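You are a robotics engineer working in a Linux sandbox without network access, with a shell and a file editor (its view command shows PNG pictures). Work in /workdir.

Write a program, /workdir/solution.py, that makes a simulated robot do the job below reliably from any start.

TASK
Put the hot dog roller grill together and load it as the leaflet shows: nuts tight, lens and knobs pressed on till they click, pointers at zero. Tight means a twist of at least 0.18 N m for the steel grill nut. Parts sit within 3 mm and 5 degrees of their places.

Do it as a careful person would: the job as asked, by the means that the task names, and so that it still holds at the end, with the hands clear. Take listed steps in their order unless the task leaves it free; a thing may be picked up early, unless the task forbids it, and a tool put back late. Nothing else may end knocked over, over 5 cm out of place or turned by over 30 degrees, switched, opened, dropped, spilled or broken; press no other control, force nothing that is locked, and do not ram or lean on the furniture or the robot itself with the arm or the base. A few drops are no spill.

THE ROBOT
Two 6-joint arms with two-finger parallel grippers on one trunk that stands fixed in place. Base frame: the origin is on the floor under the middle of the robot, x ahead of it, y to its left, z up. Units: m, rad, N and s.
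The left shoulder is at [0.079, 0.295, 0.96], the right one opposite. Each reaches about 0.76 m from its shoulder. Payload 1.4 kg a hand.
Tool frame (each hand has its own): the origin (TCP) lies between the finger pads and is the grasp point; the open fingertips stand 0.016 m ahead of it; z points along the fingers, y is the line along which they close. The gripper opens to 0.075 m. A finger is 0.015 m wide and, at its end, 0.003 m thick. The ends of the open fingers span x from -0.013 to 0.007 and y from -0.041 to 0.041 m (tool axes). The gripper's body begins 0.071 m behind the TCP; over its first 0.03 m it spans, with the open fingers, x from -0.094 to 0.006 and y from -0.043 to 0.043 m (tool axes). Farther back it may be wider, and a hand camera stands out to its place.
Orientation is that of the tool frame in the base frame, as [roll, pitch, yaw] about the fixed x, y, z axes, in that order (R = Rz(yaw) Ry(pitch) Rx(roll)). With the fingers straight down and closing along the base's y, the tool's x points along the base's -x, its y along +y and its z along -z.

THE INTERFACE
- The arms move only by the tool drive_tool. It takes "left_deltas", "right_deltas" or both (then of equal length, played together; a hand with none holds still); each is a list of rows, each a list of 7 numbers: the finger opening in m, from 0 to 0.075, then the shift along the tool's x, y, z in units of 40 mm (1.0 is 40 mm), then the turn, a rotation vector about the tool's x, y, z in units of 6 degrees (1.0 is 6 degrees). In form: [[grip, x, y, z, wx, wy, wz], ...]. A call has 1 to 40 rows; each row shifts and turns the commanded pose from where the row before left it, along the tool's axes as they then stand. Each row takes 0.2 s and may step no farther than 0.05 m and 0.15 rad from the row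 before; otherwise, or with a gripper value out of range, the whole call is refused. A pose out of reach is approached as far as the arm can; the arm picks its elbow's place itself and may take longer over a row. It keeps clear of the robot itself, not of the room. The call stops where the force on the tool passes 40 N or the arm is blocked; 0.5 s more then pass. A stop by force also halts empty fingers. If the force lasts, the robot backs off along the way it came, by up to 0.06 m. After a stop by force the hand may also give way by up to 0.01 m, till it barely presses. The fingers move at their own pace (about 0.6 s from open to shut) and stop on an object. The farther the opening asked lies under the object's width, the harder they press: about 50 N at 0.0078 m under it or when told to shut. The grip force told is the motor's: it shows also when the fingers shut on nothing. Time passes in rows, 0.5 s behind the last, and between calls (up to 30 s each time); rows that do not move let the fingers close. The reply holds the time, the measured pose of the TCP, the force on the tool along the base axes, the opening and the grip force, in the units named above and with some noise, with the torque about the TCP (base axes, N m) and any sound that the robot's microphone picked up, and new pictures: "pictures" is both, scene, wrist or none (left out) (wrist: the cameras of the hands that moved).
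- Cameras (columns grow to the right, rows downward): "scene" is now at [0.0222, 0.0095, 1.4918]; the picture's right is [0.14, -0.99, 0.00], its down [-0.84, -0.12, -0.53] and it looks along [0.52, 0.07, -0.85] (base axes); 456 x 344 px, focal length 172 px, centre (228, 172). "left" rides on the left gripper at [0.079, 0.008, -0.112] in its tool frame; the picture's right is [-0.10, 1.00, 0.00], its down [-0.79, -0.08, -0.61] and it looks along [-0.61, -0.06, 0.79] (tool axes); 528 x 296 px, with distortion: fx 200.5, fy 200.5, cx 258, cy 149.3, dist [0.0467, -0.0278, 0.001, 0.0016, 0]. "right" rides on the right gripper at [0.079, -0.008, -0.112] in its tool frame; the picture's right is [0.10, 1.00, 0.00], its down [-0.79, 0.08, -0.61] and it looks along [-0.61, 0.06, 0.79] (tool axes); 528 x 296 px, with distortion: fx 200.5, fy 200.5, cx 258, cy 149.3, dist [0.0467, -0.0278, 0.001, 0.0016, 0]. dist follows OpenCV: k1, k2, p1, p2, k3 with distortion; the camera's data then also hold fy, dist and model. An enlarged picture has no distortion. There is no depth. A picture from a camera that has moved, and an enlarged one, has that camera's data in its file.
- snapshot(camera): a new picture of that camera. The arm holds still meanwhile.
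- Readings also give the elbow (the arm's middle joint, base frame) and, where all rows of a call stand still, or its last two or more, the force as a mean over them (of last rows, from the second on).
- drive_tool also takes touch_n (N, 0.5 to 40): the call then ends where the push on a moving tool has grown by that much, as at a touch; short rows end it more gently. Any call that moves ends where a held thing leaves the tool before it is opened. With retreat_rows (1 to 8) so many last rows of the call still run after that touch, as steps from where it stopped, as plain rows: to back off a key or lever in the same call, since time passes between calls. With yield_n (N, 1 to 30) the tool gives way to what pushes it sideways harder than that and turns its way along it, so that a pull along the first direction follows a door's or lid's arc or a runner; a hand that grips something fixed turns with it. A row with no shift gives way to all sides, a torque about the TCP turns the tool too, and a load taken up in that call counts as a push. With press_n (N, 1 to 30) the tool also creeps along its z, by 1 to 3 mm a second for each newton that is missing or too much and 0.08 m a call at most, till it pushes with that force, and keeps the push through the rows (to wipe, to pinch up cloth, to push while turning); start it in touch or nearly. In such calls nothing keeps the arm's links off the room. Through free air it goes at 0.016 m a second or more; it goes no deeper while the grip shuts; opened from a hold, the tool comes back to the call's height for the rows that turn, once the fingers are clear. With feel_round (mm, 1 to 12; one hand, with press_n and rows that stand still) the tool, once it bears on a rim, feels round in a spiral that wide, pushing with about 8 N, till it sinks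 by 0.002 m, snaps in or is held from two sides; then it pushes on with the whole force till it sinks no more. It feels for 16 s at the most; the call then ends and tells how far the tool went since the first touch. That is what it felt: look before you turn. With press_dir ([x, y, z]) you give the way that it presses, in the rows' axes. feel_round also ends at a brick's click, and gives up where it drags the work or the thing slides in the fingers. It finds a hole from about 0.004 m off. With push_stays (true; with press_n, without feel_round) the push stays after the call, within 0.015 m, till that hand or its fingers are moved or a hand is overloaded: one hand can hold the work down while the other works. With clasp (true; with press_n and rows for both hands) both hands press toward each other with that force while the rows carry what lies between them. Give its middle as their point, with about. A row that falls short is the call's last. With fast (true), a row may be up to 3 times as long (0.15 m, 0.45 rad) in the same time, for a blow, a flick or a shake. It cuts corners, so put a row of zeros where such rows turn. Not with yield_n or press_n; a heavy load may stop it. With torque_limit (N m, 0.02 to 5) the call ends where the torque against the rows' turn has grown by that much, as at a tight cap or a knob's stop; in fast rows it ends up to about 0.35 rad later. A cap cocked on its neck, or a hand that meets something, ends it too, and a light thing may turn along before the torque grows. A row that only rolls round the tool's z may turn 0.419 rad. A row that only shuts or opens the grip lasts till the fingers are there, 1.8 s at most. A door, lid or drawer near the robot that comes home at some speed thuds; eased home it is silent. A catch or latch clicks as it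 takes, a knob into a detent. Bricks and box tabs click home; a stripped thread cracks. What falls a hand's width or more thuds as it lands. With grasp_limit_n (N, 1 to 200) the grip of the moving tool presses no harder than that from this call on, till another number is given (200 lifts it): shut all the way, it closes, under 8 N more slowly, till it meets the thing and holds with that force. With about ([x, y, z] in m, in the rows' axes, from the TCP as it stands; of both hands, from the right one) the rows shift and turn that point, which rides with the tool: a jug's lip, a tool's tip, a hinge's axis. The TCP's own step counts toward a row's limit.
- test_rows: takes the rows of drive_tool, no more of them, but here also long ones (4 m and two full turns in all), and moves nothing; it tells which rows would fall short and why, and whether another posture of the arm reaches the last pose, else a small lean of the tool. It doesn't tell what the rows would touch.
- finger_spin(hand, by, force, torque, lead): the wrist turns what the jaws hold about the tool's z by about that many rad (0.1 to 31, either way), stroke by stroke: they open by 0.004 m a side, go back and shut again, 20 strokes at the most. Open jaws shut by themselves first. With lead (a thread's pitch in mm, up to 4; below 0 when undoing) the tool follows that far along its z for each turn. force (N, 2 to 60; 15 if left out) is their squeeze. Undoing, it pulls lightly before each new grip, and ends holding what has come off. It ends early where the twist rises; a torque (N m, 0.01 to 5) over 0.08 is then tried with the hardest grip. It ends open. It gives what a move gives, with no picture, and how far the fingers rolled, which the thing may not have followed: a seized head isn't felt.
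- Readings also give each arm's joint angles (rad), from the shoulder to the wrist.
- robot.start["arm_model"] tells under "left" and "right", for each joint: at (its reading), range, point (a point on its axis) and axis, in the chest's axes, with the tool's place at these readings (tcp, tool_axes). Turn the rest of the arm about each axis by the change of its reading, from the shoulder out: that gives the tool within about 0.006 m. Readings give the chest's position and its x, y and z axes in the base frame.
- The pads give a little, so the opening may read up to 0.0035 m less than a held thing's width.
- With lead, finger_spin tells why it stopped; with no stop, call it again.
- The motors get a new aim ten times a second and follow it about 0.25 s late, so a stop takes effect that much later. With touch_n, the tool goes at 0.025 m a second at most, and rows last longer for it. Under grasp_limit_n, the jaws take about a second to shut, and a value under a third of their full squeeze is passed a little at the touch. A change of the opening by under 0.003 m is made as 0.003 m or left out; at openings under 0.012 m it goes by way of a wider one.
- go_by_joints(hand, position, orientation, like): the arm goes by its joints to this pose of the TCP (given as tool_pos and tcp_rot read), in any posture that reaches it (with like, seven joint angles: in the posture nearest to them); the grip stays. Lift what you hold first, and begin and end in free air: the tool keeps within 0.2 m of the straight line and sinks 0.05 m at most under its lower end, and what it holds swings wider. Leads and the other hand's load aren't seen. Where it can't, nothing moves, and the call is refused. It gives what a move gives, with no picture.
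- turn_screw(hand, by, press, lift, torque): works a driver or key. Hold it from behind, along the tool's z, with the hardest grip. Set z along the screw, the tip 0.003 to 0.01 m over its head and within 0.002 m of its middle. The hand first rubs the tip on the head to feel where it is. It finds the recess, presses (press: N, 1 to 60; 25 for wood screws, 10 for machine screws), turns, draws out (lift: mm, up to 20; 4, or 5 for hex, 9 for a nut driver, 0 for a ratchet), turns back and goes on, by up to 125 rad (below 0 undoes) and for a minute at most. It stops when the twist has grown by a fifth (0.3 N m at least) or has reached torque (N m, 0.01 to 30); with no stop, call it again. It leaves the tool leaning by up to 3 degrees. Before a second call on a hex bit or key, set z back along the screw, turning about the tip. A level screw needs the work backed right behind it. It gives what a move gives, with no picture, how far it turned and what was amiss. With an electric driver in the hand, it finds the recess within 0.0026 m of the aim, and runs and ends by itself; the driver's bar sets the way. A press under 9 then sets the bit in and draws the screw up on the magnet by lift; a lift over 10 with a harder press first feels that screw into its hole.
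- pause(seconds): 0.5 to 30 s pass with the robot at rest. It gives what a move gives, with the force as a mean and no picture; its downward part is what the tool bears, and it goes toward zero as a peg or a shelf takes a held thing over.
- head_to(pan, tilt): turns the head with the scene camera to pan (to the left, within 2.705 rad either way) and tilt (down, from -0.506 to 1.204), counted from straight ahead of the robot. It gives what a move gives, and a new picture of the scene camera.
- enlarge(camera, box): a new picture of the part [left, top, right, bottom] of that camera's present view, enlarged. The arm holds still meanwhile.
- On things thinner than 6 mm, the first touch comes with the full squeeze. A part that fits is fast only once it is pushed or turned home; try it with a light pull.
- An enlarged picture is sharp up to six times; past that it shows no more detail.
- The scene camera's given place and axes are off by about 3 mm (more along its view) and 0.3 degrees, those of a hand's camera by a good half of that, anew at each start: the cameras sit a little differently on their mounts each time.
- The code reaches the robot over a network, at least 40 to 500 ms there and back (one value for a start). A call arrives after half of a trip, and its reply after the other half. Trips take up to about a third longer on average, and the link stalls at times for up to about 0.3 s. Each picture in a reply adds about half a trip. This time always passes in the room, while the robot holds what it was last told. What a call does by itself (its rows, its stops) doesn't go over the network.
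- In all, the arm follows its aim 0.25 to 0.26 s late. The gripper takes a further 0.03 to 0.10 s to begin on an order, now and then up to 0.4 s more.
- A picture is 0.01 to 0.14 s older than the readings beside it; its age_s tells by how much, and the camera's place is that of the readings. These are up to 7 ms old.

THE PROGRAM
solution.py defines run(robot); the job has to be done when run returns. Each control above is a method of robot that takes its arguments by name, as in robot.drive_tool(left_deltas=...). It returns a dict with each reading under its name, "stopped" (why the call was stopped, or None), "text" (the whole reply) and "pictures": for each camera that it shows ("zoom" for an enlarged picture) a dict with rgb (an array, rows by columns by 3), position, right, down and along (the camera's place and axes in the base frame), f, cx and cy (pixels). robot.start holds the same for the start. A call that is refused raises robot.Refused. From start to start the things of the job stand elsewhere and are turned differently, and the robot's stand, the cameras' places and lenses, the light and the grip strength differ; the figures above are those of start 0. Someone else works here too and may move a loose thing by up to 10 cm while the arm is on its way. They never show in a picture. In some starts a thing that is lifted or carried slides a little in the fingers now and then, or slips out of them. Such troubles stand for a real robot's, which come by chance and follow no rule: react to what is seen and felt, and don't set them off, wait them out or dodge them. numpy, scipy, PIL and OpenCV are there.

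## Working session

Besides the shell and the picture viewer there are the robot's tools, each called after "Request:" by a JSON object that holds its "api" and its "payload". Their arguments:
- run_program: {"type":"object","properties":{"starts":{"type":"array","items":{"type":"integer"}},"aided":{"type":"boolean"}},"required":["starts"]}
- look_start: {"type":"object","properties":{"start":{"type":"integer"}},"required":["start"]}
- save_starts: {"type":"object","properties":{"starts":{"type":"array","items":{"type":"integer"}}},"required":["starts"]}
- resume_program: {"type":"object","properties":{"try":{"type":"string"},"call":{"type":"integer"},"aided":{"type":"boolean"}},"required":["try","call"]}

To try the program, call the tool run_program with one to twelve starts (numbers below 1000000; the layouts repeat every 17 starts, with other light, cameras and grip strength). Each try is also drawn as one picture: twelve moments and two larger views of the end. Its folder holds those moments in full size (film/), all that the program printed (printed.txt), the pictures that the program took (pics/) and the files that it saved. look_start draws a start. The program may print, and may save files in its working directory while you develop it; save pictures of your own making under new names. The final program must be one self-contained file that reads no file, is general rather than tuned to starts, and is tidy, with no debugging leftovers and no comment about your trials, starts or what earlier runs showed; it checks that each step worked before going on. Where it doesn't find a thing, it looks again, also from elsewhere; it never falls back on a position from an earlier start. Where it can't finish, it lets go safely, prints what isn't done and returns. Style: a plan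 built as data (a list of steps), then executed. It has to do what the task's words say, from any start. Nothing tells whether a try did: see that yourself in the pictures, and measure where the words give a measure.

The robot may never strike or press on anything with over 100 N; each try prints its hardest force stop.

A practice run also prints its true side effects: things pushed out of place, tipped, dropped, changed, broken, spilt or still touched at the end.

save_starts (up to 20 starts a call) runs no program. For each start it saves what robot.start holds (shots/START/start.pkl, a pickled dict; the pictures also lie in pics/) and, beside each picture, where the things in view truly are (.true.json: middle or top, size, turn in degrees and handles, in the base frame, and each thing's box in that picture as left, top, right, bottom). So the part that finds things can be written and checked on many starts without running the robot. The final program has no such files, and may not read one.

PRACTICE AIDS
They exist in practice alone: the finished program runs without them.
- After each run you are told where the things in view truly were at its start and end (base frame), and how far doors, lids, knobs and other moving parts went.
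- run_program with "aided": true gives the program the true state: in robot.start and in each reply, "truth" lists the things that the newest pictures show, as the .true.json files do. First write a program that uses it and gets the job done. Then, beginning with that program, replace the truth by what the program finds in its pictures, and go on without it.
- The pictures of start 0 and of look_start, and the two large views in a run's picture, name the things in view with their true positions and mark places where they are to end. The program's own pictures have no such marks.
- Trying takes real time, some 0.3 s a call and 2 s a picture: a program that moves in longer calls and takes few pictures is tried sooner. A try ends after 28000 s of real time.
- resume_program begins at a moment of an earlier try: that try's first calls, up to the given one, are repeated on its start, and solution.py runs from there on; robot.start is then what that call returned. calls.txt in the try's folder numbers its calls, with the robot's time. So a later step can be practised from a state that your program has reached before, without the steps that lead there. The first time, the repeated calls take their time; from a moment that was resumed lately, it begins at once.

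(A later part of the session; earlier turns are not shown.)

```bash
cd /workdir; cat src/i_scene.py
```

```text
# ---------------------------------------------------------------- the scene

NEIGHBOURS = neighbours_shape()


@dataclass(eq=False)
class Thing:
    kind: Kind
    T: np.ndarray
    doubt: np.ndarray  # covariance of T
    placed: bool = False
    astray: bool = False  # it lies on the grill, but not as it should
    fast: bool = False  # it has snapped onto its post
    misses: int = 0  # how often a hand has not found it where it seemed to be
    blocks: int = 0  # how often it has not gone into its place
    slides: int = 0  # how often it has had to be slid
    unsure: bool = False  # it may have fallen over, and no hand has had a close look yet

    def fallen(self):
        return bool(self.kind.falls) and self.T[2, 2] < UPRIGHT

    def opening(self):
        """The opening (mm) at which the fingers come down around it."""
        return self.kind.width + (5 if self.astray else 2 * self.kind.play)


class Scene:
    """Where everything is believed to be."""

    def __init__(self, grill, leaflet):
        self.grill, self.leaflet, self.things = grill, leaflet, []
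        self.mistakes, self.vain = [], []  # where things were wrongly seen; poses at which a hand has failed
        self.fixtures = [(LEAFLET, leaflet), (NEIGHBOURS, leaflet)]

    def loose(self, kind):
        """The things of a kind that are still to be placed; one that is astray or fallen comes before all others."""
        things = [thing for thing in self.things if thing.kind is kind and not thing.placed]
        return [thing for thing in things if thing.astray] or [thing for thing in things if thing.fallen()] or things

    def stands(self, kind):
        """The places in which things of a kind were laid out."""
        return [T for shape, T in self.fixtures if shape is kind.stand]

    def move_grill(self, T):
        for thing in self.things:
            if thing.placed or thing.astray:
                thing.T = T @ inv(self.grill) @ thing.T
        self.grill = T

    def solids(self, but=()):
        things = [(thing.kind.shape, thing.T) for thing in self.things if thing not in but]
        return [(GRILL, self.grill), *self.fixtures, *things]

    def screens(self, but=(), margin=0.5 * MM):
        """All that stands on the table and may hide something, except for the given things and shapes."""
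        return [(shape, T, margin) for shape, T in self.solids(but) if shape not in but]

    @contextmanager
    def supposing(self, thing, T, *shapes):
        """For a while, the thing lies at T and further shapes are in the way."""
        before = thing.T, self.fixtures
        thing.T, self.fixtures = T, self.fixtures + [(shape, np.eye(4)) for shape in shapes]
        try:
            yield
        finally:
            thing.T, self.fixtures = before

    def gap(self, points, most, but=()):
        """For each set of points, its least distance from the table and from all that stands on it."""
        flat = points.reshape(-1, 3)
        gaps = np.minimum(flat[:, 2] - TABLE_Z + MM, most)
        for shape, T in self.solids(but):
            corners = apply(T, np.concatenate(shape.corners))
            near = np.flatnonzero(flat[:, 2] < corners[:, 2].max() + most)
            gaps[near] = np.minimum(gaps[near], shape.gap(apply(inv(T), flat[near]), most))
        return gaps.reshape(points.shape[:-1]).min(axis=-1, initial=most)

    def room(self, thing, poses, most):
        """The room beside a thing at each of many poses on the table."""
        return self.gap(apply(shifted(poses, most * EZ), thing.kind.shape.surface()), most, [thing])

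    def clearance(self, arm, q, opening, most=0.008, but=()):
        """The room around the arm and what it holds, at each set of joint readings."""
        elbow, wrist, tool = (arm.base(arm.x) @ T for T in links(arm.side, q + arm.x[arm.JOINTS] + arm.x[arm.PLAY]))
        parts = [(apply(tool, finger_points(opening)), 0), (apply(tool, body_points(opening)), 0.008),
                 (np.linspace(elbow[:, :3, 3], wrist[:, :3, 3], 6, axis=1), 0.045)]
        if arm.held and arm.held not in but:
            parts.append((apply(tool @ arm.in_hand(), arm.held.kind.shape.surface()), 0))
        return np.min([self.gap(points, most + bulk, [arm.held, *but]) - bulk for points, bulk in parts], axis=0)

    def opening_for(self, arm, q, thing):
        """The widest of the openings at which the fingers around a thing have the most room."""
        openings = (thing.kind.width + np.linspace(5, 2 * thing.kind.play, 6)) * MM
        rooms = np.array([self.clearance(arm, q[None], opening, 0.003, [thing])[0] for opening in openings])
        return openings[rooms > rooms.max() - 0.5 * MM][-1]

    def spots(self, but=()):
        """Points on the table, 3 mm apart, where nothing known stands."""
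        x, y = np.arange(-0.338, 0.19, 0.003), np.arange(-0.53, 0.53, 0.003)
        spots = apply(self.leaflet, np.c_[tuple(grid(x, y, [0]))])
        for shape, T in self.solids()[:2]:
            spots = spots[shape.gap(apply(inv(T), spots + 0.02 * EZ), 0.01) > 0.005]
        for T in self.mistakes:
            spots = spots[norm((spots - T[:3, 3])[:, :2]) > 0.008]
        for thing in self.things:
            spots = spots if thing in but else spots[~covered(thing.kind, thing.T, spots)]
        return spots

    def places(self, thing, near):
        """Poses on the table, around a point, at which a thing would lie clear of all else."""
        x, y, yaw = grid(*[np.arange(-0.18, 0.181, 0.015)] * 2, np.arange(0, thing.kind.period or 1, 15) * DEG)
        places = at(x + near[0], y + near[1], TABLE_Z + thing.kind.lie()[2, 3]) @ turn(EZ, yaw)
        places = places[(inv(self.leaflet) @ places)[:, 0, 3] > thing.kind.face[0] * MM - 0.34]
        corners = apply(shifted(places, 0.008 * EZ), np.concatenate(thing.kind.shape.corners)[:8])
        places = places[self.gap(corners, 0.008, [thing]) > 0.006]
        return places[self.room(thing, places, 0.008) > 0.006]


# ---------------------------------------------------------------- planning

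def route(scene, arm, goal):
    """A way in joint space to the goal that draws the arm up and in as far as it needs to stay clear."""
    ends = np.array([arm.q, goal])
    drawn_in = (READY - ends) * (0, 1, 1, 1, 1, 0)
    best = None
    for shares in itertools.product((0, 0.2, 0.45, 0.8), repeat=2):
        if best and sum(shares) > best[0]:
            continue
        path = np.array([ends[0], *(ends + drawn_in * np.array(shares)[:, None]), ends[1]])
        q = np.concatenate([np.linspace(a, b, n, endpoint=False) for a, b, n in zip(path, path[1:], (4, 22, 4))])
        tools = forward(arm.side, np.r_[ends, q])[:, :3, 3]
        wanted = np.minimum(0.035, 0.004 + 0.3 * norm(tools[2:, None] - tools[:2]).min(axis=1))
        short = (wanted - scene.clearance(arm, q, max(arm.opening, arm.width), 0.035)).clip(0)
        cost = sum(shares) + ((short / 0.005) ** 2).sum()
        if not best or cost < best[0]:
            best = cost, path[1:]
    return best[1]


def rate_tools(scene, arm, tools, opening, lift, but=(), least=4, brushing=np.inf):
    """The cost of bringing the open hand down to each of many poses; infinite out of reach.

    The arm has to have least mm of its range left; brushing is the cost of a finger's touching something.
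    """
    flat = tools.reshape(-1, 4, 4)
    q, room = arm.solve(flat)
    room = np.minimum(room, arm.solve(shifted(flat, lift * MM * EZ))[1] + 0.003) / MM
    costs = np.full(len(flat), np.inf)
    rows = np.flatnonzero(room > least)
    rows = rows[off_body(arm.side, q[rows])]
    for part in np.array_split(rows, len(rows) // 300 + 1) if len(rows) else ():
        clear = scene.clearance(arm, q[part], opening * MM, but=but) / MM
        costs[part] = 0.1 * (6 - clear).clip(0) ** 2 + np.where(clear > 0.3, 0, brushing) + 25 / room[part]
        costs[part] += ((q[part, 2] - Arm.TIGHT_BEND).clip(0) / (6 * DEG)) ** 2
        for vain in scene.vain:
            costs[part] += 7 * np.exp(-norm(offset(vain, flat[part]) / np.repeat((0.02, 25 * DEG), 3)) ** 2)
    return costs.reshape(tools.shape[:-2])


def lean(tools):
    """How far (degrees) the line between the fingers is from level."""
    return np.abs(np.arcsin(tools[..., 2, 1].clip(-1, 1))) / DEG


def cheapest(tools, costs):
    """For each hold (the last axis of costs), its best pose of the tool and the cost of that."""
    tools, costs = tools.reshape(-1, *tools.shape[-3:]), costs.reshape(-1, costs.shape[-1])
    best = costs.argmin(axis=0), np.arange(costs.shape[1])
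    return tools[best], costs[best]


def rate_drops(scene, arm, thing, home, holds, **limits):
    """For each hold, the best pose of the tool with the thing at home, and its cost."""
    kind, held = thing.kind, arm.held
    tools = home @ kind.twins[:, None] @ holds
    with scene.supposing(thing, home):
        arm.held = None
        costs = rate_tools(scene, arm, tools, kind.width + 5, kind.entry + 8, **limits)
        arm.held = held
    return cheapest(tools, costs + (lean(tools) / 25) ** 2)


def rate_picks(scene, arm, thing, holds):
    """For each hold, the best pose of the tool on the thing where it lies, and its cost."""
    kind = thing.kind
    pads = pose(p=apply(holds, [(0, 0, 0.01)])[:, 0])
    gripped = thing.T @ kind.twins[:, None, None] @ pads @ kind.twists[:, None] @ inv(pads)
    tools = gripped @ holds
    costs = rate_tools(scene, arm, tools, thing.opening(), 20, brushing=10 if thing.astray else np.inf)
    costs += (lean(tools) / 20) ** 2
    costs += (norm(offset(np.eye(4), kind.twists))[:, None] / (15 * DEG)) ** 2
    twisted = np.isfinite(costs) & (norm(offset(np.eye(4), kind.twists)) > DEG)[:, None]
    costs[twisted] += np.where(scene.room(thing, gripped[twisted], 5 * MM) > 0, 0, np.inf)
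    return cheapest(tools, costs)


def short_of_middle(holds):
    """How far each hold lies from the middle of the thing, toward the side from which the hand comes."""
    return np.einsum("ij,ij->i", holds[:, :3, 3], unit(holds[:, :3, 0] * (1, 1, 0)))


def rate_holds(holds):
    """Holds near the middle of a thing and from above are the surer ones."""
    return (short_of_middle(holds) / 0.04) ** 2 + (np.arccos(-holds[:, 2, 2]) / (35 * DEG)) ** 2


@dataclass
class Choice:
    """The holds among which an arm may choose, and what each costs."""
    arm: Arm
    holds: np.ndarray
    costs: np.ndarray

    def best(self, count, outer=False):
        """The cheapest holds; with outer, those that leave room for a second hand come first."""
        order = np.argsort(self.costs - 100 * outer * short_of_middle(self.holds))
        order = order[:min(count, np.isfinite(self.costs).sum())]
        return Choice(self.arm, self.holds[order], self.costs[order])

    def reach(self, kind, poses):
        """For each pose of a thing, the room that is left in the arm's range at the easiest of the holds."""
        return np.array([self.arm.solve(T @ kind.twins[:, None] @ self.holds)[1].max() for T in poses])


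@dataclass
class Grasp:
    arm: Arm
    thing: Thing
    hold: np.ndarray
    tool: np.ndarray
    cost: float


@dataclass
class Relay:
    """One hand takes a thing as it can and brings it to a place, where the next takes it as it should."""
    first: Grasp
    tool: np.ndarray
    second: Choice
    in_air: bool
    cost: float


@dataclass
class Pull:
    """A shut fingertip comes down at the tool pose start and draws a thing along by the shift way, to the pose end."""
    arm: Arm
    thing: Thing
    start: np.ndarray
    way: np.ndarray
    push: float
    end: np.ndarray
    cost: float


def least(plans):
    """The cheapest of the plans that can be carried out, or None."""
    return min([plan for plan in plans if plan and np.isfinite(plan.cost)], key=lambda plan: plan.cost, default=None)


def final_holds(scene, arm, thing, home):
    """The holds with which an arm can put a thing at home."""
    holds = thing.kind.holds
    return Choice(arm, holds, rate_holds(holds) + rate_drops(scene, arm, thing, home, holds)[1]).best(160)


def plan_grasp(scene, thing, choice):
    if not len(choice.holds):
        return None
    tools, costs = rate_picks(scene, choice.arm, thing, choice.holds)
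    i = (costs + choice.costs).argmin()
    return least([Grasp(choice.arm, thing, choice.holds[i], tools[i], costs[i] + choice.costs[i])])


def plan_relay(scene, giver, thing, second, in_air):
    """The best way to set a thing down elsewhere on the table, or to pass it from hand to hand in the air."""
    kind = thing.kind
    if not len(second.holds) or (giver is second.arm if in_air else kind.stand):
        return None
    first = Choice(giver, kind.holds, rate_picks(scene, giver, thing, kind.holds)[1] + rate_holds(kind.holds))
    first, taker = first.best(12 if in_air else 40, in_air), second.best(20, in_air)
    if not len(first.holds):
        return None
    x, y, yaw = grid((0.34, 0.4), (-0.06, 0, 0.06), (-20, 0, 20))
    places = at(x, y, TABLE_Z + 0.18) @ turn(EZ, (90 + yaw) * DEG) if in_air else scene.places(thing, thing.T[:, 3])
    reach = np.minimum(first.reach(kind, places), taker.reach(kind, places))
    order = np.argsort(norm(places[:, :2, 3] - thing.T[:2, 3]) - 15 * np.minimum(reach, 0.03))
    relays = []
    for place in places[order[reach[order] > 0.004][:40]]:
        tools, costs = rate_drops(scene, giver, thing, place, first.holds)
        for i in np.argsort(costs + first.costs)[:4 if in_air else 1]:
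            if np.isfinite(costs[i]):
                hand = [arm_shape(giver.side, inverse(giver.side, tools[i])[0], kind.width * MM)] * in_air
                with scene.supposing(thing, place, *hand):
                    grasp = plan_grasp(scene, thing, taker)
                if grasp:
                    grasp, cost = plan_grasp(scene, thing, Choice(giver, first.holds[[i]], first.costs[[i]])), grasp.cost
                    relays.append(Relay(grasp, tools[i], second, in_air, first.costs[i] + costs[i] + cost))
        if len(relays) > 11:
            break
    return least(relays)


def rate_upright_tools(scene, arm, thing, poses, holds):
    """For each hold, the best pose of the tool, from above, on a thing at any of the poses; and its cost."""
    tools = poses[:, None] @ holds
    costs, fair = np.full(tools.shape[:2], np.inf), (lean(tools) < 5) & (tools[..., 2, 2] < -0.55)
    costs[fair] = rate_tools(scene, arm, tools[fair], thing.opening(), 20, [thing])
    return cheapest(tools, costs + (lean(tools) / 4) ** 2 + (1 + tools[..., 2, 2]) ** 2 * 10)


def turnings(scene, arm, thing, lies):
    """For each lie, the best way to take a fallen thing and to set it down so nearby, or None."""
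    angle, depth = grid(np.arange(-180, 180, 5), (0, 3, 6))
    holds = at(z=thing.kind.waist * MM) @ turn(EY, angle * DEG) @ FINGERS_DOWN @ at(z=(depth - TIP_Z) * MM)
    picks, costs = rate_upright_tools(scene, arm, thing, thing.T @ ALL_ROUND, holds)
    able = np.isfinite(costs)
    holds, picks, costs = holds[able], picks[able], (costs + (6 - depth) / 3)[able]
    places = scene.places(thing, thing.T[:, 3])
    places = places[np.argsort(norm(places[:, :2, 3] - thing.T[:2, 3]) - 20 * scene.room(thing, places, 0.02))[:90:15]]
    for lie in lies if len(holds) and len(places) else ():
        poses = (places[:, None] @ at(z=MM) @ lie).reshape(-1, 4, 4)
        drops, more = rate_upright_tools(scene, arm, thing, np.r_[poses, poses @ turn(EZ, np.pi)], holds)
        i = (costs + more).argmin()
        yield least([Relay(Grasp(arm, thing, holds[i], picks[i], 0), drops[i], None, False, costs[i] + more[i])])


def plan_righting(scene, arms, thing):
    """The best way to stand a fallen thing up; or else to lay it so that it can be, or to move its neighbour away."""
    def stand_up():
        lies = [ALL_ROUND[::2] @ thing.kind.lie(askew) for askew in (0, 10, 20, 30)]
        relays = [replace(relay, cost=relay.cost + 3 * i) for arm in arms
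                  for i, relay in enumerate(turnings(scene, arm, thing, lies)) if relay]
        return least(relays)

    def on_side():
        lies = ALL_ROUND[::3, None] @ [thing.kind.lie(angle) for angle in (90, 100)]
        relays = [relay for arm in arms for relay in turnings(scene, arm, thing, lies) if relay]
        for relay in sorted(relays, key=lambda relay: relay.cost):
            with scene.supposing(thing, relay.tool @ inv(relay.first.hold)):
                if stand_up():
                    return relay
        return None

    def make_room():
        near = [other for other in scene.things if other.kind.falls and not (other.placed or other.fallen())
                and norm(offset(other.T, thing.T)[:2]) < 0.05]
        return least(relay for other in near for arm in arms
                     for relay in turnings(scene, arm, other, [ALL_ROUND[::3] @ other.kind.lie()]))

    return stand_up() or on_side() or make_room()


def fingertip_poses(arm, point, tilts, turns):
    """Poses of the shut hand, tilted away from the shoulder, with its lowest corner on a point; and their costs."""
    side, tilt, roll = grid((-25, 0, 25), tilts, turns)
    toward = np.arctan2(*(point - shoulder(arm.side))[1::-1])
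    tools = turn(EZ, toward + side * DEG) @ FINGERS_DOWN @ turn(EY, -tilt * DEG) @ turn(EZ, roll * DEG)
    corners = apply(tools, finger_points(0)[:20])
    lowest = corners[np.arange(len(tools)), corners[..., 2].argmin(axis=1)]
    return shifted(tools, point - lowest), (tilt / 45) ** 4 + (side / 40) ** 2


def drawn(T, catch, way, radius):
    """The poses that a thing passes as it slides on the table, caught at a point of its own and drawn along way."""
    poses, step = [T], way / 8
    for _ in range(8):
        r = T[:3, :3] @ catch
        shift = (radius ** 2 * step + (r @ step) * r) / (radius ** 2 + r @ r)
        T = nudged(T, np.r_[shift, np.cross(r, shift) / radius ** 2])
        poses.append(T)
    return np.array(poses)


def ways_to_draw(arm, thing):
    """Where a fingertip comes down, its way, how hard it presses on top (0 at an edge) and the poses that result."""
    kind, radius = thing.kind, 0.62 * np.hypot(*thing.kind.face[:2]) * MM
    for (*catch, x, y), slant, far in itertools.product(kind.catches, (-15, 0, 15), (0.02, 0.035, 0.05, 0.07, 0.1)):
        point, inward = apply(thing.T, catch), thing.T[:3, :3] @ (x, y, 0)
        way = far * apply(turn(EZ, slant * DEG), inward if x or y else unit((shoulder(arm.side) - point) * (1, 1, 0)))
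        poses = drawn(thing.T, np.multiply(catch, (1, 1, 0)), way, radius)
        if not (x or y):
            yield point, way, 4, poses
        elif poses[-1, :3, :3] @ (x, y, 0) @ way > np.cos(30 * DEG) * far:
            yield point - 0.01 * unit(way), way + 0.008 * unit(way), 0, poses


def plan_pull(scene, arm, thing, final):
    """The pull after which a thing is best to take, or else the one that brings it nearest."""
    kind, options, pulls = thing.kind, [], []
    anyhow = Choice(arm, kind.holds, rate_holds(kind.holds) + 10)
    tilted = Choice(arm, kind.holds, np.abs(np.arccos(-kind.holds[:, 2, 2]) - 35 * DEG)).best(30)
    for point, way, push, poses in ways_to_draw(arm, thing):
        reach = [min(choice.reach(kind, poses[-1:])[0], 0.025) for choice in (final, tilted) if len(choice.holds)]
        options.append((10 * norm(way) + 3 * push - np.mean(reach) * 150, point, way, push, poses))
    for cost, point, way, push, poses in sorted(options, key=lambda option: option[0]):
        room = scene.room(thing, poses[1:], 5 * MM).min()
        if room < min(MM, scene.room(thing, poses[:1], 5 * MM)[0]):
            continue
        turns = (-60, -45, -30, 30, 45, 60) if push else (-90, -60, 0, 60, 90)
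        tools, costs = fingertip_poses(arm, point, np.arange(20, 66, 5), turns)
        for shift in (0 * way, way):
            costs = costs + rate_tools(scene, arm, shifted(tools, shift), 0, 15, [thing]) / 2
        if np.isfinite(costs.min()):
            with scene.supposing(thing, poses[-1]):
                grasp = plan_grasp(scene, thing, final) or plan_grasp(scene, thing, anyhow)
            cost += costs.min() - room / (3 * MM) + (grasp.cost if grasp else 40) / 2
            pulls.append(Pull(arm, thing, tools[costs.argmin()], way, push, poses[-1], cost))
        if len(pulls) == 16:
            break
    return least(pulls)


def plan_fetch(scene, arms, things, home, lenience):
    """The next thing to do to get one of the things into a hand that can put it at home."""
    if things[0].fallen():
        return plan_righting(scene, arms, things[0])
    finals = [final_holds(scene, arm, things[0], home) for arm in arms]
    allowed = min(final.costs.min(initial=np.inf) for final in finals) + lenience
    grasp = least(plan_grasp(scene, thing, final) for thing in things for final in finals)
    if grasp and grasp.cost < allowed + 8:
        return grasp
    if things[0].astray:
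        return grasp
    ways = list(itertools.product(things, arms, finals))
    relay = least(plan_relay(scene, arm, thing, final, False) for thing, arm, final in ways)
    if not relay and not grasp:
        relay = least(plan_relay(scene, arm, thing, final, True) for thing, arm, final in ways)
    if relay and relay.cost < allowed + 20:
        return relay
    return least(plan_pull(scene, arm, thing, final) for thing, arm, final in ways if arm is final.arm) or grasp or relay


def plan_press(scene, arm, thing, top):
    """The pose at which an arm's shut fingertips best press on the top of a thing."""
    tools, costs = fingertip_poses(arm, top, (15, 20, 25), [0])
    costs = costs * 10 + rate_tools(scene, arm, tools, 0, 20, [thing]) + 3 * (not arm.calibrated)
    return Grasp(arm, thing, None, tools[costs.argmin()], costs.min() + norm(arm.tool()[:3, 3] - top))


def plan_strokes(scene, arm, nut):
    """The longest clockwise stroke about a nut's axis that the hand can make, as poses of the tool."""
    tilt, yaw = np.arange(10, 41, 5), np.arange(56, -57, -8)
    toward = np.arctan2(*(nut.T[:3, 3] - shoulder(arm.side))[1::-1]) / DEG
    tools = at(*nut.T[:3, 3]) @ pinch((0, 0, 12), toward + yaw, tilt[:, None], 5)
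    able = np.isfinite(rate_tools(scene, arm, tools, 50, 10, [nut], 9))
    runs = [list(run) for row in zip(tools, able) for ok, run in itertools.groupby(zip(*row), lambda p: p[1]) if ok]
    return np.array([tool for tool, _ in max(runs, key=len, default=[])])
```

```bash
cd /workdir; sed -n 318,350p src/j_job.py; cat src/g_arm.py
```

```text
        """Take a thing up from where it lies, or from the other hand."""
        arm, thing = grasp.arm, grasp.thing
        self.take_hold(grasp)
        if giver:
            self.release(giver)
            self.travel(giver, PARKED)
        arm.lead, height = np.zeros(6), 0.035 + thing.astray * thing.kind.entry * MM / 2
        arm.move(arm.above(arm.tool(), height), 0.008)
        thing.astray = thing.fast = False
        self.see_held(arm)

    def relay(self, relay):
        giver, thing = relay.first.arm, relay.first.thing
        self.pick(relay.first)
        if not relay.in_air:
            self.set_down(giver, relay.tool @ inv(relay.first.hold))
            return None if relay.second else self.find_again(thing)
        self.travel_to(giver, relay.tool)
        self.see_held(giver)
        thing.doubt = spread(3, 1.5)
        with self.scene.supposing(thing, giver.load(), giver.shape()):
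            grasp = plan_grasp(self.scene, thing, relay.second)
            if not grasp:
                raise Trouble(f"the other hand can't take the {thing.kind.name} over")
            self.pick(grasp, giver)

    # -- putting it down

    def goal_for(self, arm, home):
        """Among the load's poses at home that look alike, the best for the arm; None if it reaches none."""
        tool, cost = rate_drops(self.scene, arm, arm.held, home, inv(arm.in_hand())[None], least=1, brushing=20)
        return nearest_twin(arm.held.kind, home, tool[0] @ arm.in_hand()) if np.isfinite(cost[0]) else None

# ---------------------------------------------------------------- an arm, and what is known of its true pose

class Trouble(Exception):
    """A step went wrong in a way that another try may mend."""


class Replan(Trouble):
    """A thing lies too far from where it was thought to be for the planned move."""


class Arm:
    """Moves one arm. A Kalman filter keeps the errors of its readings, of its camera's seat and of its grasp."""

    JOINTS, PLAY, BASE, MOUNT, GRIP = (slice(i, i + 6) for i in range(0, 30, 6))
    PLAY_SPREAD = np.array([0.1, 0.12, 0.15, 0.2, 0.2, 0.2]) * DEG
    BACKLASH = 0.12 * DEG
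    LEAST_BEND = 0.25  # with a straighter elbow the arm doesn't hold its pose
    SWAYING_BEND = 50 * DEG  # with a straighter elbow it sways after a move
    TIGHT_BEND = 145 * DEG  # with the elbow bent further, the hand may be in the shoulder's way
    MOST_LEAD = np.repeat((0.015, 2 * DEG), 3)

    def __init__(self, robot, side):
        self.robot, self.side = robot, side
        self.x, self.P = np.zeros(30), np.zeros((30, 30))
        self.P[self.JOINTS, self.JOINTS] = np.diag(np.array([0.8, 1.2, 1.5, 2.5, 2.5, 2.5]) * DEG) ** 2
        self.P[self.PLAY, self.PLAY] = np.diag(self.PLAY_SPREAD) ** 2
        self.P[self.BASE, self.BASE] = spread((12, 5, 5), 0.6)
        self.P[self.MOUNT, self.MOUNT] = spread(2.2, 0.25)
        self.reading = self.aim = self.read(robot.start)
        self.q, self.lash, self.lead = inverse(side, self.reading)[0], 0.0, np.zeros(6)
        self.sounds, self.adrift = "", False
        self.note(robot.start)
        self.wide = View(robot.start["pictures"][side])
        self.mount = inv(self.reading) @ self.wide.camera
        self.opening, self.held, self.grip, self.calibrated = 0.075, None, np.eye(4), False

    # -- what it knows

    def read(self, reply):
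        return pose(Rotation.from_euler("xyz", reply[self.side + "_tcp_rot"]).as_matrix(),
                    reply[self.side + "_tool_pos"])

    def note(self, reply):
        """Take in the readings of a reply."""
        self.reply, self.reading = reply, self.read(reply)
        self.width, self.squeeze = (reply[self.side + key] for key in ("_gripper_width", "_gripper_force"))
        self.joints = list(reply[self.side + "_joint angles"])
        self.sounds += str(reply.get("heard", ""))
        self.force, self.moment = (np.array(reply[self.side + key]) for key in ("_contact_force", "_moment"))
        q = inverse(self.side, self.reading)[0]
        self.lash = np.clip(self.lash - (q[0] - self.q[0]), -self.BACKLASH, self.BACKLASH)
        kept = np.exp(-0.015 - norm(q - self.q) / (60 * DEG))
        scale = np.ones(30)
        scale[self.PLAY] = kept
        self.q, self.x, self.P = q, self.x * scale, self.P * np.outer(scale, scale)
        self.P[self.PLAY, self.PLAY] += np.diag(self.PLAY_SPREAD) ** 2 * (1 - kept ** 2)

    def base(self, x):
        return nudged(at(*shoulder(self.side)), x[..., self.BASE]) @ at(*-shoulder(self.side))

    def tool(self, x=None):
        x = self.x if x is None else x
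        q = self.q + x[..., self.JOINTS] + x[..., self.PLAY] + self.lash * np.eye(6)[0]
        return self.base(x) @ forward(self.side, q)

    def camera(self, x=None):
        x = self.x if x is None else x
        return self.tool(x) @ nudged(self.mount, x[..., self.MOUNT])

    def in_hand(self, x=None):
        return nudged(self.grip, (self.x if x is None else x)[..., self.GRIP])

    def load(self, x=None):
        return self.tool(x) @ self.in_hand(x)

    def shape(self):
        return Shape().add(arm_shape(self.side, self.q + self.x[self.JOINTS], self.width), self.base(self.x))

    def set_grip(self, grip, covariance):
        self.grip, self.x[self.GRIP], self.P[self.GRIP], self.P[:, self.GRIP] = grip, 0, 0, 0
        self.P[self.GRIP, self.GRIP] = covariance

    def solve(self, T):
        """The readings of the joints at which the tool truly lies at T, and the room left in the arm's range."""
        q, true_room = inverse(self.side, inv(self.base(self.x)) @ T)
        q = q - self.x[self.JOINTS] - self.x[self.PLAY]
        stretch = (UPPER_ARM + FOREARM) * (1 - np.cos((q[..., 2] - ELBOW_ZERO).clip(0) / 2))
        room = np.minimum(stretch, 0.1 * np.minimum(q - JOINT_MIN, JOINT_MAX - q).min(axis=-1))
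        return q, np.minimum(room, true_room)

    # -- what it sees

    def view(self, points, most=4.0):
        self.wide.camera = self.camera()
        reply = self.robot.enlarge(camera=self.side, box=zoom_box(self.wide, points, most))
        return View(reply["pictures"]["zoom"], self.camera())

    def twist_about(self, point):
        """The torque on the tool about the upright through a point."""
        return (self.moment + np.cross(self.tool()[:3, 3] - point, self.force))[2]

    def observe(self, shape, place, views, slack, screens=(), least=0.4, riding=True, **search):
        """Fit a shape whose pose is place(state) to views, and learn from where it lies. Returns the fit or None."""
        start, camera = self.x.copy(), self.camera()

        def seen(x):
            x = x + np.r_[np.zeros((1, 30)), 1e-6 * np.eye(30)]
            T = np.broadcast_to(camera @ inv(self.camera(x)) @ place(x) if riding else place(x), (31, 4, 4))
            H = offset(T[0], T[1:]).T / 1e-6
            return T[0], H, H @ self.P @ H.T + slack

        prior, H, S = seen(start)
        fit = locate(shape, prior, S, views, screens, **search)
        if fit.share < least or fit.count < 8:
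            return None
        for _ in range(3):
            T, H, S = seen(self.x)
            gain = self.P @ H.T @ np.linalg.inv(S)
            self.x = start + gain @ (offset(T, fit.T) + H @ (self.x - start))
        self.P = self.P - gain @ (S - np.linalg.inv(np.linalg.inv(fit.covariance) + 1e-3 * np.linalg.inv(S))) @ gain.T
        if riding:
            fit.T = self.camera() @ inv(camera) @ fit.T
            for view in views:
                view.camera = self.camera()
        return fit

    # -- how it moves

    def drive(self, aims, **options):
        """Send the aim through the given poses. Raises Trouble where the robot stops or the load is gone."""
        poses = [self.aim]
        for aim in aims:
            way = offset(poses[-1], aim)
            count = int(max(norm(way[:3]) / 0.045, norm(way[3:]) / 0.145)) + 1
            poses += list(nudged(poses[-1], np.outer(np.arange(1, count + 1) / count, way)))
        for i in range(0, len(poses) - 1, 40):
            part = np.array(poses[i:i + 41])
            steps = offset(np.eye(4), inv(part[:-1]) @ part[1:]) / np.repeat((0.04, 6 * DEG), 3)
            rows = np.c_[np.full(len(steps), self.opening), steps].tolist()
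            self.note(self.robot.drive_tool(**{self.side + "_deltas": rows}, **options))
            self.aim = part[-1]
            if self.reply["stopped"]:
                self.aim, self.lead, self.adrift = self.reading, np.zeros(6), True
                raise Trouble(self.reply["stopped"])
            if self.held and not self.grips(self.held.kind):
                raise Trouble(f"the {self.held.kind.name} is loose in the fingers")
        self.come_to_rest()

    def come_to_rest(self):
        """Wait until a nearly stretched arm has stopped swaying."""
        for _ in range(4 if self.q[2] < self.SWAYING_BEND else 0):
            before = self.reading
            self.note(self.robot.pause(seconds=0.7))
            if norm(offset(before, self.reading)[:3]) < 0.7 * MM:
                return

    def heard_snap(self):
        return "snap" in self.sounds or "click" in self.sounds

    def grips(self, kind):
        return max(0.8, kind.width - 5) < self.width / MM < kind.width + 4 and self.squeeze > 1

    def swing(self, path, pace=0.025):
        """Go through the given joint angles, starting and ending gently."""
        path = np.array([inverse(self.side, self.aim)[0], *[q + self.give(q) for q in path]])
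        fine = np.concatenate([np.linspace(a, b, 30) for a, b in zip(path, path[1:])])
        poses = forward(self.side, fine)
        steps = offset(poses[:-1], poses[1:])
        run = np.r_[0, np.cumsum(np.maximum(norm(steps[:, :3]) / pace, norm(steps[:, 3:]) / (4 * pace)) + 1e-9)]
        speeds = np.arange(int(run[-1]) + 5) + 1.0
        speeds = np.minimum(3, np.minimum(speeds, speeds[::-1]))
        marks = np.cumsum(speeds) / speeds.sum() * run[-1]
        self.lead = np.zeros(6)
        self.drive(forward(self.side, np.array([np.interp(marks, run, joint) for joint in fine.T]).T))
        miss = offset(self.reading, self.aim)
        if self.adrift or norm(miss[:3]) > 0.012 or norm(miss[3:]) > 2 * DEG:
            self.realign()
        if norm(offset(self.reading, self.aim)[:3]) > 0.04:
            self.adrift = True
            raise Trouble(f"the {self.side} arm doesn't get where it should")

    def realign(self):
        """Tell the robot the aim outright: drive sends only steps, and the robot's sum of them may have come to differ."""
        angles = Rotation.from_matrix(self.aim[:3, :3]).as_euler("xyz")
        with suppress(self.robot.Refused):
            self.note(self.robot.go_by_joints(hand=self.side, position=self.aim[:3, 3].tolist(),
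                                              orientation=angles.tolist(), like=self.joints))
            self.adrift = False
            self.come_to_rest()

    def aim_for(self, T, push=(0, 0, 0)):
        """The aim that brings the tool to T, bears its load and presses with push, as the joints are soft."""
        q = self.solve(T)[0]
        ahead = q[0] - self.q[0] - self.lash
        q[0] += self.BACKLASH * np.sign(ahead) if abs(ahead) > 0.03 * DEG else -self.lash
        give = self.give(q, np.r_[push, 0, 0, 0])
        q = inverse(self.side, nudged(forward(self.side, q), self.lead), self.LEAST_BEND)[0] + give
        return forward(self.side, np.clip(q, JOINT_MIN, JOINT_MAX))

    def give(self, q, wrench=np.zeros(6)):
        """How far the joints give way to the load and to a force and torque that the tool exerts."""
        if self.held:
            lift = self.held.kind.weight * EZ
            wrench = wrench + np.r_[lift, np.cross(forward(self.side, q)[:3, :3] @ self.in_hand()[:3, 3], lift)]
        return jacobian(self.side, q).T @ wrench / JOINT_STIFFNESS

    def move(self, T, pace=0.012, push=(0, 0, 0)):
        """Take the tool straight to T. Returns the nudge by which it misses T."""
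        way = offset(self.aim, self.aim_for(T, push))
        count = int(max(norm(way[:3]) / pace, norm(way[3:]) / (5 * pace))) + 1
        self.drive(nudged(self.aim, np.outer(np.arange(1, count + 1) / count, way)))
        return offset(self.tool(), T)

    def follow(self, opening, poses, push=(0, 0, 0), **options):
        """Set the fingers, then take the tool through the poses. Returns the nudge by which it misses the last."""
        self.opening = opening
        self.drive([self.aim, *[self.aim_for(T, push) for T in poses]], **options)
        return offset(self.tool(), poses[-1])

    def above(self, T, height):
        """The pose of the tool that high over T, drawn in toward the shoulder where the arm is too short for it."""
        T = shifted(T, height * unit(EZ - T[2, 1] * T[:3, 1]))
        inward = unit((shoulder(self.side) - T[:3, 3]) * (1, 1, 0))
        return shifted(T, np.clip(0.004 - self.solve(T)[1], 0, 0.3 * height) * inward)

    def settle(self, T, sideways=1.0, upward=1.5, turned=0.6, tries=6):
        """Take the tool to T and correct it until it rests there within so many mm and degrees."""
        for _ in range(tries):
            miss = self.move(T)
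            if norm(miss[:2]) < sideways * MM and abs(miss[2]) < upward * MM and norm(miss[3:]) < turned * DEG:
                return True
            self.correct(miss)
        return False

    def correct(self, miss, gain=0.7):
        """Let the aim lead by more, where the tool falls short of its goal."""
        self.lead = (self.lead + gain * miss.clip(-0.012, 0.012)).clip(-self.MOST_LEAD, self.MOST_LEAD)

    def relax(self):
        """Stop pushing: aim at where the tool is."""
        self.lead = np.zeros(6)
        way = offset(self.aim, forward(self.side, self.q + self.give(self.q)))
        self.drive(nudged(self.aim, np.outer((0.3, 0.6, 0.85, 1), way)))

    def jaws(self, opening, **options):
        self.opening = float(np.clip(opening, 0, 0.075))
        self.drive(self.aim[None], **options)
```

```bash
cd /workdir; cat src/f_kinds.py; cat chk.py
```

```text
# ---------------------------------------------------------------- the kinds of parts, and finding them

TABLE_Z = 0.74
UPRIGHT = np.cos(30 * DEG)
GRILL, LEAFLET = grill_shape(), leaflet_shape()

# Ranges of brightness, green to red and blue to red, each as a multiple of the table's.
BLACK = (0.05, 0.62), (1.02, 1.5), (1.22, 2.6)
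STEEL = (0.55, 2.0), (0.9, 1.5), (1.15, 2.3)
MEAT = (0.85, 2.0), (0.45, 0.82), (0.15, 0.8)
AMBER = (0.95, 2.0), (0.68, 1.1), (0.0, 0.7)


def pinches(xs, y, z, depth, tilts, yaws=(0,)):
    """Grasps at points along a part's x, with the fingers depth below z (mm, degrees)."""
    x, yaw, tilt = grid(xs, yaws, tilts)
    return pinch((x, y, z), yaw, tilt, depth)


def rolls(angles):
    return (turn(EZ, [[0], [np.pi]]) @ turn(EX, np.asarray(angles) * DEG)).reshape(-1, 4, 4)


def twists(yaws, leans):
    yaw, lean = grid(yaws, leans)
    return turn(EZ, yaw * DEG) @ turn(EX, lean * DEG)


def catches(length, width, outward, top=()):
    """Points (x, y, z) where a fingertip can catch a rectangle, and the way (x, y) that it then moves them, if fixed."""
    sides = [(x * length, j * width, 6, 0, j) for x in np.arange(-0.8, 0.9, 0.2) for j in SIGNS]
    ends = [(j * length, y * width, 6, j, 0) for y in ((-0.6, 0, 0.6) if width > 30 else [0]) for j in SIGNS]
    tops = [(x * length, 0, z, 0, 0) for x in (-0.72, 0.72) for z in top]
    return np.array(sides + ends + tops) * (MM, MM, MM, outward, outward)


@dataclass(eq=False)
class Kind:
    """A kind of part. Sizes are in mm, angles in degrees, forces in N."""
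    name: str
    count: int
    shape: Shape
    colour: tuple
    face: tuple  # half the length and width of the face that shows from above, and its height
    period: float  # the turn about the upright after which it looks the same; 0 if it is round
    holds: np.ndarray  # poses of the tool on it
    twins: np.ndarray  # turns that leave it the same
    width: float  # between the fingers
    play: float  # room between each finger and the part as they come
    entry: float  # how high over its place it first meets the grill; 0 if it is let go over its place
    weight: float
    proud: float = 0  # how high over its place it rests until it is fastened
    shallower: float = 0  # how much higher the fingers have to take it on the grill
    squeeze: float = 200
    plain: float = 0.52  # the least share of its edges that a picture of it shows
    slack: float = 0  # how far it can slide either way along its length, between the grill's walls
    leeway: float = 2.8  # how far off its place it may seem to be, once it is put there
    stand: Shape = None  # what it is laid out on
    rest: float = 0  # height of its origin over the table, as it is laid out
    twists: np.ndarray = field(default_factory=lambda: np.eye(4)[None])  # turns that closing fingers may give it
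    catches: np.ndarray = ()
    falls: tuple = ()  # the angles by which a small round part may come to lie tipped over
    waist: float = 0  # the height at which the fingers then take it

    def lie(self, angle=0):
        """Its pose as it rests on level ground at the origin, tipped by the angle."""
        T = turn(EY, angle * DEG) @ at(z=-self.waist * MM)
        return pose(T[:3, :3], (T[0, 3], 0, T[2, 3] - apply(T, np.concatenate(self.shape.corners))[:, 2].min()))


TILTS = np.r_[-30:10:10, 10:46:5]
ALL_ROUND = turn(EZ, np.arange(0, 360, 10) * DEG)
PAN = Kind("drip pan", 1, pan_shape(), BLACK, face=(86, 65, 16), period=180,
           holds=np.r_[pinches(np.arange(-75, 76, 15), -64.25, 16, 9.5, TILTS, (0, 180)),
                       turn(EZ, 90 * DEG) @ pinches(np.arange(-54, 55, 18), -85.25, 16, 9.5, TILTS, (0, 180))],
           twins=rolls([0]), width=2, play=10, entry=40, weight=1.4, shallower=3.5, plain=0.46, slack=4,
           leeway=5, twists=twists((0, -12, 12), (0, 8, 16)), catches=catches(84, 63, 1))
ROLLER = Kind("roller", 5, roller_shape(), STEEL, face=(88, 11, 0), period=180,
              holds=pinches((-32, -24), 0, 0, 7, TILTS), twins=rolls(np.arange(-48, 49, 6)), width=22, play=7,
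              entry=17, weight=1.3, plain=0.36, stand=rack_shape(), rest=20)
COVER = Kind("axle cover", 2, cover_shape(), BLACK, face=(76, 20, 8), period=180,
             holds=pinches(np.arange(-68, 65, 8), 0, 12, 8.5, TILTS), twins=rolls([0]), width=40, play=16, entry=26,
             weight=0.8, twists=twists(np.arange(-30, 31, 6), [0]), catches=catches(76, 20, -1, [COVER_HEIGHT]))
NUT = Kind("nut", 2, nut_shape(), STEEL, face=(14, 14, 15), period=0, holds=pinches([0], 0, 12, 6, TILTS),
           twins=ALL_ROUND, width=29.5, play=7, entry=14, weight=0.4, proud=6, plain=0.42, leeway=4,
           falls=(45, 90, 180), waist=12)
LENS = Kind("lens", 1, lens_shape(), AMBER, face=(10, 10, 9), period=0, holds=pinches([0], 0, 6, 2.5, TILTS),
            twins=ALL_ROUND, width=21, play=7, entry=9, weight=0.05, proud=1, falls=(115, 180), waist=6)
KNOB = Kind("knob", 2, knob_shape(), BLACK, face=(15, 15, 12), period=0,
            holds=pinches([0], 0, 12, 7, TILTS, np.arange(0, 360, 10)), twins=np.eye(4)[None], width=29.5, play=7,
            entry=12, weight=0.15, proud=1.5, plain=0.45, falls=(90, 180), waist=11)
GUARD = Kind("splash guard", 1, guard_shape(), STEEL, face=(90, 4, 71), period=180,
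             holds=pinches(np.arange(-70, 71, 10), 0, 76, 13, TILTS), twins=rolls([0]), width=6, play=12, entry=30,
             weight=1.0, plain=0.36, stand=holder_shape(), rest=4)
WIENER = Kind("wiener", 4, wiener_shape(), MEAT, face=(73, 10, 0), period=180,
              holds=pinches((-40, -20, -10), 0, 0, 4, TILTS), twins=rolls(np.arange(-42, 43, 6)), width=20, play=6,
              entry=0, weight=0.45, squeeze=4, stand=tray_shape(), rest=16)
KINDS = PAN, WIENER, COVER, ROLLER, NUT, KNOB, LENS, GUARD


def nearest_twin(kind, T, near):
    """Among the poses at which a thing looks as it does at T, the nearest to another pose."""
    return T @ kind.twins[norm(offset(T @ kind.twins, near)[:, 3:]).argmin()]


def colour_mask(view, colour):
    rgb = cv2.blur(view.rgb, (3, 3)).astype(np.float32) + 1
    traits = np.dstack([rgb[..., 0], rgb[..., 1] / rgb[..., 0], rgb[..., 2] / rgb[..., 0]])
    wood = (rgb[..., 0] > 90) & (np.abs(traits[..., 1:] - (0.76, 0.48)) < 0.11).all(axis=2)
    low, high = np.array(colour).T * np.median(traits[wood], axis=0)
    return cv2.GaussianBlur(((traits > low) & (traits < high)).all(axis=2).astype(np.float32), (0, 0), 2)


def propose(kind, view, spots, screens):
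    """For each spot that it may rest on, the pose at which the kind's colour and edges fit best, and how well."""
    mask = colour_mask(view, kind.colour)
    length, width, height = kind.face
    tops = spots[::2] + (kind.rest + height) * MM * EZ
    for pixel in view.project(tops[view.hidden(tops, screens)]).astype(int).tolist():
        cv2.circle(mask, pixel, 4, 0.4, -1)
    face = np.c_[tuple(grid(np.linspace(-0.8, 0.8, 5) * (length - 3), np.array([-0.5, 0.5]) * width, [height]))] * MM

    def tint(poses, probes):
        u, v = np.clip(np.rint(view.project(apply(poses, probes))), 0, view.size - 1).astype(int).T
        return mask[v, u].mean(axis=0)

    poses = shifted(pose(p=spots), kind.rest * MM * EZ)
    poses = poses[tint(poses, face * (10 / length, 1, 1)) > 0.35]
    blocks = np.unique(poses[:, :2, 3] // 0.15, axis=0, return_inverse=True)[1].ravel()
    turns = turn(EZ, np.arange(0, kind.period or 1, 3) * DEG)
    scores = np.zeros((len(turns), len(poses)))
    for score, T in zip(scores, turns):
        tints = tint(poses @ T, face)
        for block in np.unique(blocks[tints > 0.55]):
            chosen = (blocks == block) & (tints > 0.55)
            edges = rate_poses(kind.shape, poses[chosen] @ T, [view], reach=3, spacing=length / 6)
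            score[chosen] = edges * np.sqrt(tints[chosen])
    return poses @ turns[scores.argmax(axis=0)], scores.max(axis=0)


def covered(kind, T, spots):
    """Which spots on the table lie under a thing of this kind at T, or close to it."""
    return (np.abs(apply(inv(level(T, 0)), spots)[:, :2]) < np.add(kind.face[:2], 14) * MM).all(axis=1)


def pointing(kind, view, T):
    """The turn about its own axis that takes a knob at T to where its pointer shows. Other things need none."""
    if kind is not KNOB or T[2, 2] < UPRIGHT:
        return np.eye(4)
    angles = np.arange(360) * DEG
    bar = np.c_[tuple(grid(np.arange(5, 11.6, 0.5), (-0.8, 0, 0.8), [22.1]))] * MM
    bright = view.sample(view.image[..., 0], view.project(apply(T @ turn(EZ, angles), bar))).mean(axis=1)
    if bright.max() < np.median(bright) + 45:
        return np.eye(4)
    weights = (2 * bright - bright.max() - np.median(bright)).clip(0) * (np.cos(angles - angles[bright.argmax()]) > 0.9)
    return turn(EZ, np.angle(weights @ np.exp(1j * angles)))


def search(kind, view, spots, screens, count, stands=()):
    """The poses of up to count things of the kind at some of the spots. Those in a row or a known stand are likelier."""
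    poses, scores = propose(kind, view, spots, screens)
    found = []
    for _ in range(count + 7 if kind.stand else count + 4):
        if np.any(scores > 0.2):
            T, score = poses[scores.argmax()], scores.max()
            scores[covered(kind, T, poses[:, :3, 3])] = 0
            fit = locate(kind.shape, T, resting(kind, T, 4, 2), [view], screens, samples=600)
            found.append((fit.share * score ** 0.5 * (fit.count > 8), fit.T @ pointing(kind, view, fit.T)))
    if kind.stand:
        row = stands or [T for rating, T in found if rating > 0.3]
        mates = [sum(in_row(T, other) for other in row) for _, T in found]
        found = [(rating + (0.08 if n > max(mates) / 2 else -0.04), T) for (rating, T), n in zip(found, mates)]
    return [T for rating, T in sorted(found, key=lambda f: -f[0])[:count] if rating > (0.28 if kind.period else 0.38)]


def novelties(view, before, spots, screens):
    """The few spots at which something small stands out from the table in a view, but not in an earlier one."""
    now, then = (np.log(cv2.GaussianBlur(v.rgb.astype(np.float32), (0, 0), 1) + 20) for v in (view, before))
    changed = norm(now - then - np.median(now - then, axis=(0, 1)))
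    odd = norm(now - np.log(cv2.medianBlur(view.rgb, 61) + 20.0))
    mask = cv2.GaussianBlur((np.minimum(changed, odd) / 0.4).clip(0, 1).astype(np.float32), (0, 0), 9)
    spots, found = spots[::3], []
    u, v = view.project(spots + 0.012 * EZ).clip(0, view.size - 1).astype(int).T
    scores = mask[v, u] * ~view.hidden(spots + 0.012 * EZ, screens)
    while scores.max() > 0.25 and len(found) < 5:
        found.append(spots[scores.argmax()])
        scores[norm(spots - found[-1]) < 0.035] = 0
    return found


def find_lie(kind, spot, views, screens):
    """The best fit to close views of a small thing that lies near a spot, upright or fallen over."""
    fits = []
    for _ in range(2):
        for angle in (0, *kind.falls):
            for T in at(*spot) @ ALL_ROUND[::3 if angle % 180 else 36] @ kind.lie(angle):
                fits.append(locate(kind.shape, T, resting(kind, T, 7, 4), views, screens, samples=600))
        best = max(fits, key=lambda fit: fit.share * min(fit.count, 100))
        spot = np.r_[apply(best.T, kind.waist * MM * EZ)[:2], TABLE_Z]
    return best


def in_row(T, other):
    """Whether two long things lie side by side, as in one stand."""
    between = inv(T) @ other
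    return abs(between[0, 3]) < 0.018 and abs(between[1, 3]) < 0.215 and abs(between[1, 0]) < 0.09


def resting(kind, T, shift_mm, turn_deg):
    """Covariance of the pose of a thing that lies on the table or in its stand."""
    if kind.falls and abs(T[2, 2]) < UPRIGHT:
        return spread((shift_mm, shift_mm, 1.2), (4, 4, 4 * turn_deg))
    turns = 2.5 if kind is GUARD else 0.3, 0.3, turn_deg if kind.period else 0.01
    return spread((shift_mm, shift_mm, 0.4), turns, T)


"""helpers to look at saved check views"""
import sys,types,pickle,glob,numpy as np,cv2
S=types.ModuleType('sol'); sys.modules['sol']=S; exec(compile(open('/workdir/lib.py').read(),'lib.py','exec'),S.__dict__)
globals().update({k:v for k,v in S.__dict__.items() if not k.startswith('__')})
np.set_printoptions(precision=2,suppress=True,linewidth=200); U=np.array([1e3]*3+[57.3]*3); K={k.name:k for k in KINDS}
def mkshape(sd): s=Shape(); s.__dict__.update(sd); return s
def load(path):
    name,prior,cov,vs,grill,things,tool,width=pickle.load(open(path,'rb')); views=[]
    for d,scr in vs:
        v=View(dict(rgb=d['rgb'],f=d['f'],cx=d['centre'][0]+.5,cy=d['centre'][1]+.5),d['camera'])
        for sd,T,m in scr: s=Shape(); s.__dict__.update(sd); v.screens.append((s,T,m))
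        views.append(v)
    first=[(hand_shape(width),tool,2*MM)] if width is not None else [] if len(vs)==1 else [(mkshape(tool[0][0]),*tool[0][1:])]
    screens=first+[(GRILL,grill,.5*MM)]+[(K[n].shape,T,.5*MM) for n,T in things]
    return types.SimpleNamespace(kind=K[name],prior=prior,cov=cov,views=views,grill=grill,screens=screens,tool=tool,width=width,things=things)
def draw(v,items,box=None,s=2.,gamma=.6,spacing=6):
    im=(255*(v.rgb[:,:,::-1]/255.)**gamma).astype(np.uint8); im=cv2.resize(im,None,fx=s,fy=s,interpolation=cv2.INTER_CUBIC)
    for (shape,T,scr),col in zip(items,[(0,255,0),(255,255,0),(255,0,255)]):
        P=v.visible(shape,T,scr,spacing)[0]
        for u,w in (v.project(apply(T,P))+0.5)*s-0.5: cv2.circle(im,(int(round(u*4)),int(round(w*4))),3,col,-1,cv2.LINE_AA,2)
    if box is not None: im=im[int(max(box[1],0)*s):int(box[3]*s),int(max(box[0],0)*s):int(box[2]*s)]
    return im
def around(v,p,r): c=v.project(np.array(p)); return [c[0]-r,c[1]-r,c[0]+r,c[1]+r]
def sheet(ims,cols,path='/workdir/v/a.png'):
    h=max(i.shape[0] for i in ims); w=max(i.shape[1] for i in ims); rows=-(-len(ims)//cols); o=np.zeros((rows*h,cols*w,3),np.uint8)
    for n,i in enumerate(ims): o[n//cols*h:n//cols*h+i.shape[0],n%cols*w:n%cols*w+i.shape[1]]=i
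    cv2.imwrite(path,o); print(o.shape)
import json,functools
@functools.lru_cache(None)
def logs(d):
    f=open(d+'/log.pkl','rb'); L=[]
    try:
        while True: L.append(pickle.load(f))
    except EOFError: return L
@functools.lru_cache(None)
def picmap(d):
    out={}; files=sorted(glob.glob(d+'/pics/*_zoom.png'),key=lambda f:int(f.split('/')[-1].split('_')[0])); i=0
    for n,name,k,r in logs(d):
        if 'zoom' in r['pictures']: out[n]=(files[i],k['camera'],r['pictures']['zoom']); i+=1
    assert i==len(files); return out
def state(d,n):
    fs=sorted(glob.glob(d+'/state_*.pkl'),key=lambda f:int(f.split('state_')[1].split('_')[0])); f=next((f for f in fs if int(f.split('state_')[1].split('_')[0])>=n),fs[-1]); return pickle.load(open(f,'rb'))
def pic(d,n):
    """view of call n with a rough camera, the arm (or None), the state"""
    f,cam,p=picmap(d)[n]; p=dict(p,rgb=cv2.imread(f)[:,:,::-1]); st=state(d,n)
    if cam=='scene': return View(p,camera_pose(p)@st['fix']),None,st
    a=Arm(types.SimpleNamespace(start=pickle.load(open(d+'/first.pkl','rb'))),cam); s=st['arms'][list(SIDES).index(cam)]
    a.note(next(r for m,_,_,r in logs(d)[n::-1] if cam+'_tool_pos' in r)); a.x=s['x'].copy(); a.x[a.PLAY]=0
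    return View(p,a.camera()),a,st
def anchor(v,st,screens,cov=spread(4,.8)):
    f=locate(GRILL,st['grill'],cov,[v],screens,enough=.9); v.camera=st['grill']@inv(f.T)@v.camera; return f.share
def rel(G,T): L=inv(G)@T; return np.r_[L[:3,3]*1e3,Rotation.from_matrix(L[:3,:3]).as_euler('xyz',degrees=True)]
```

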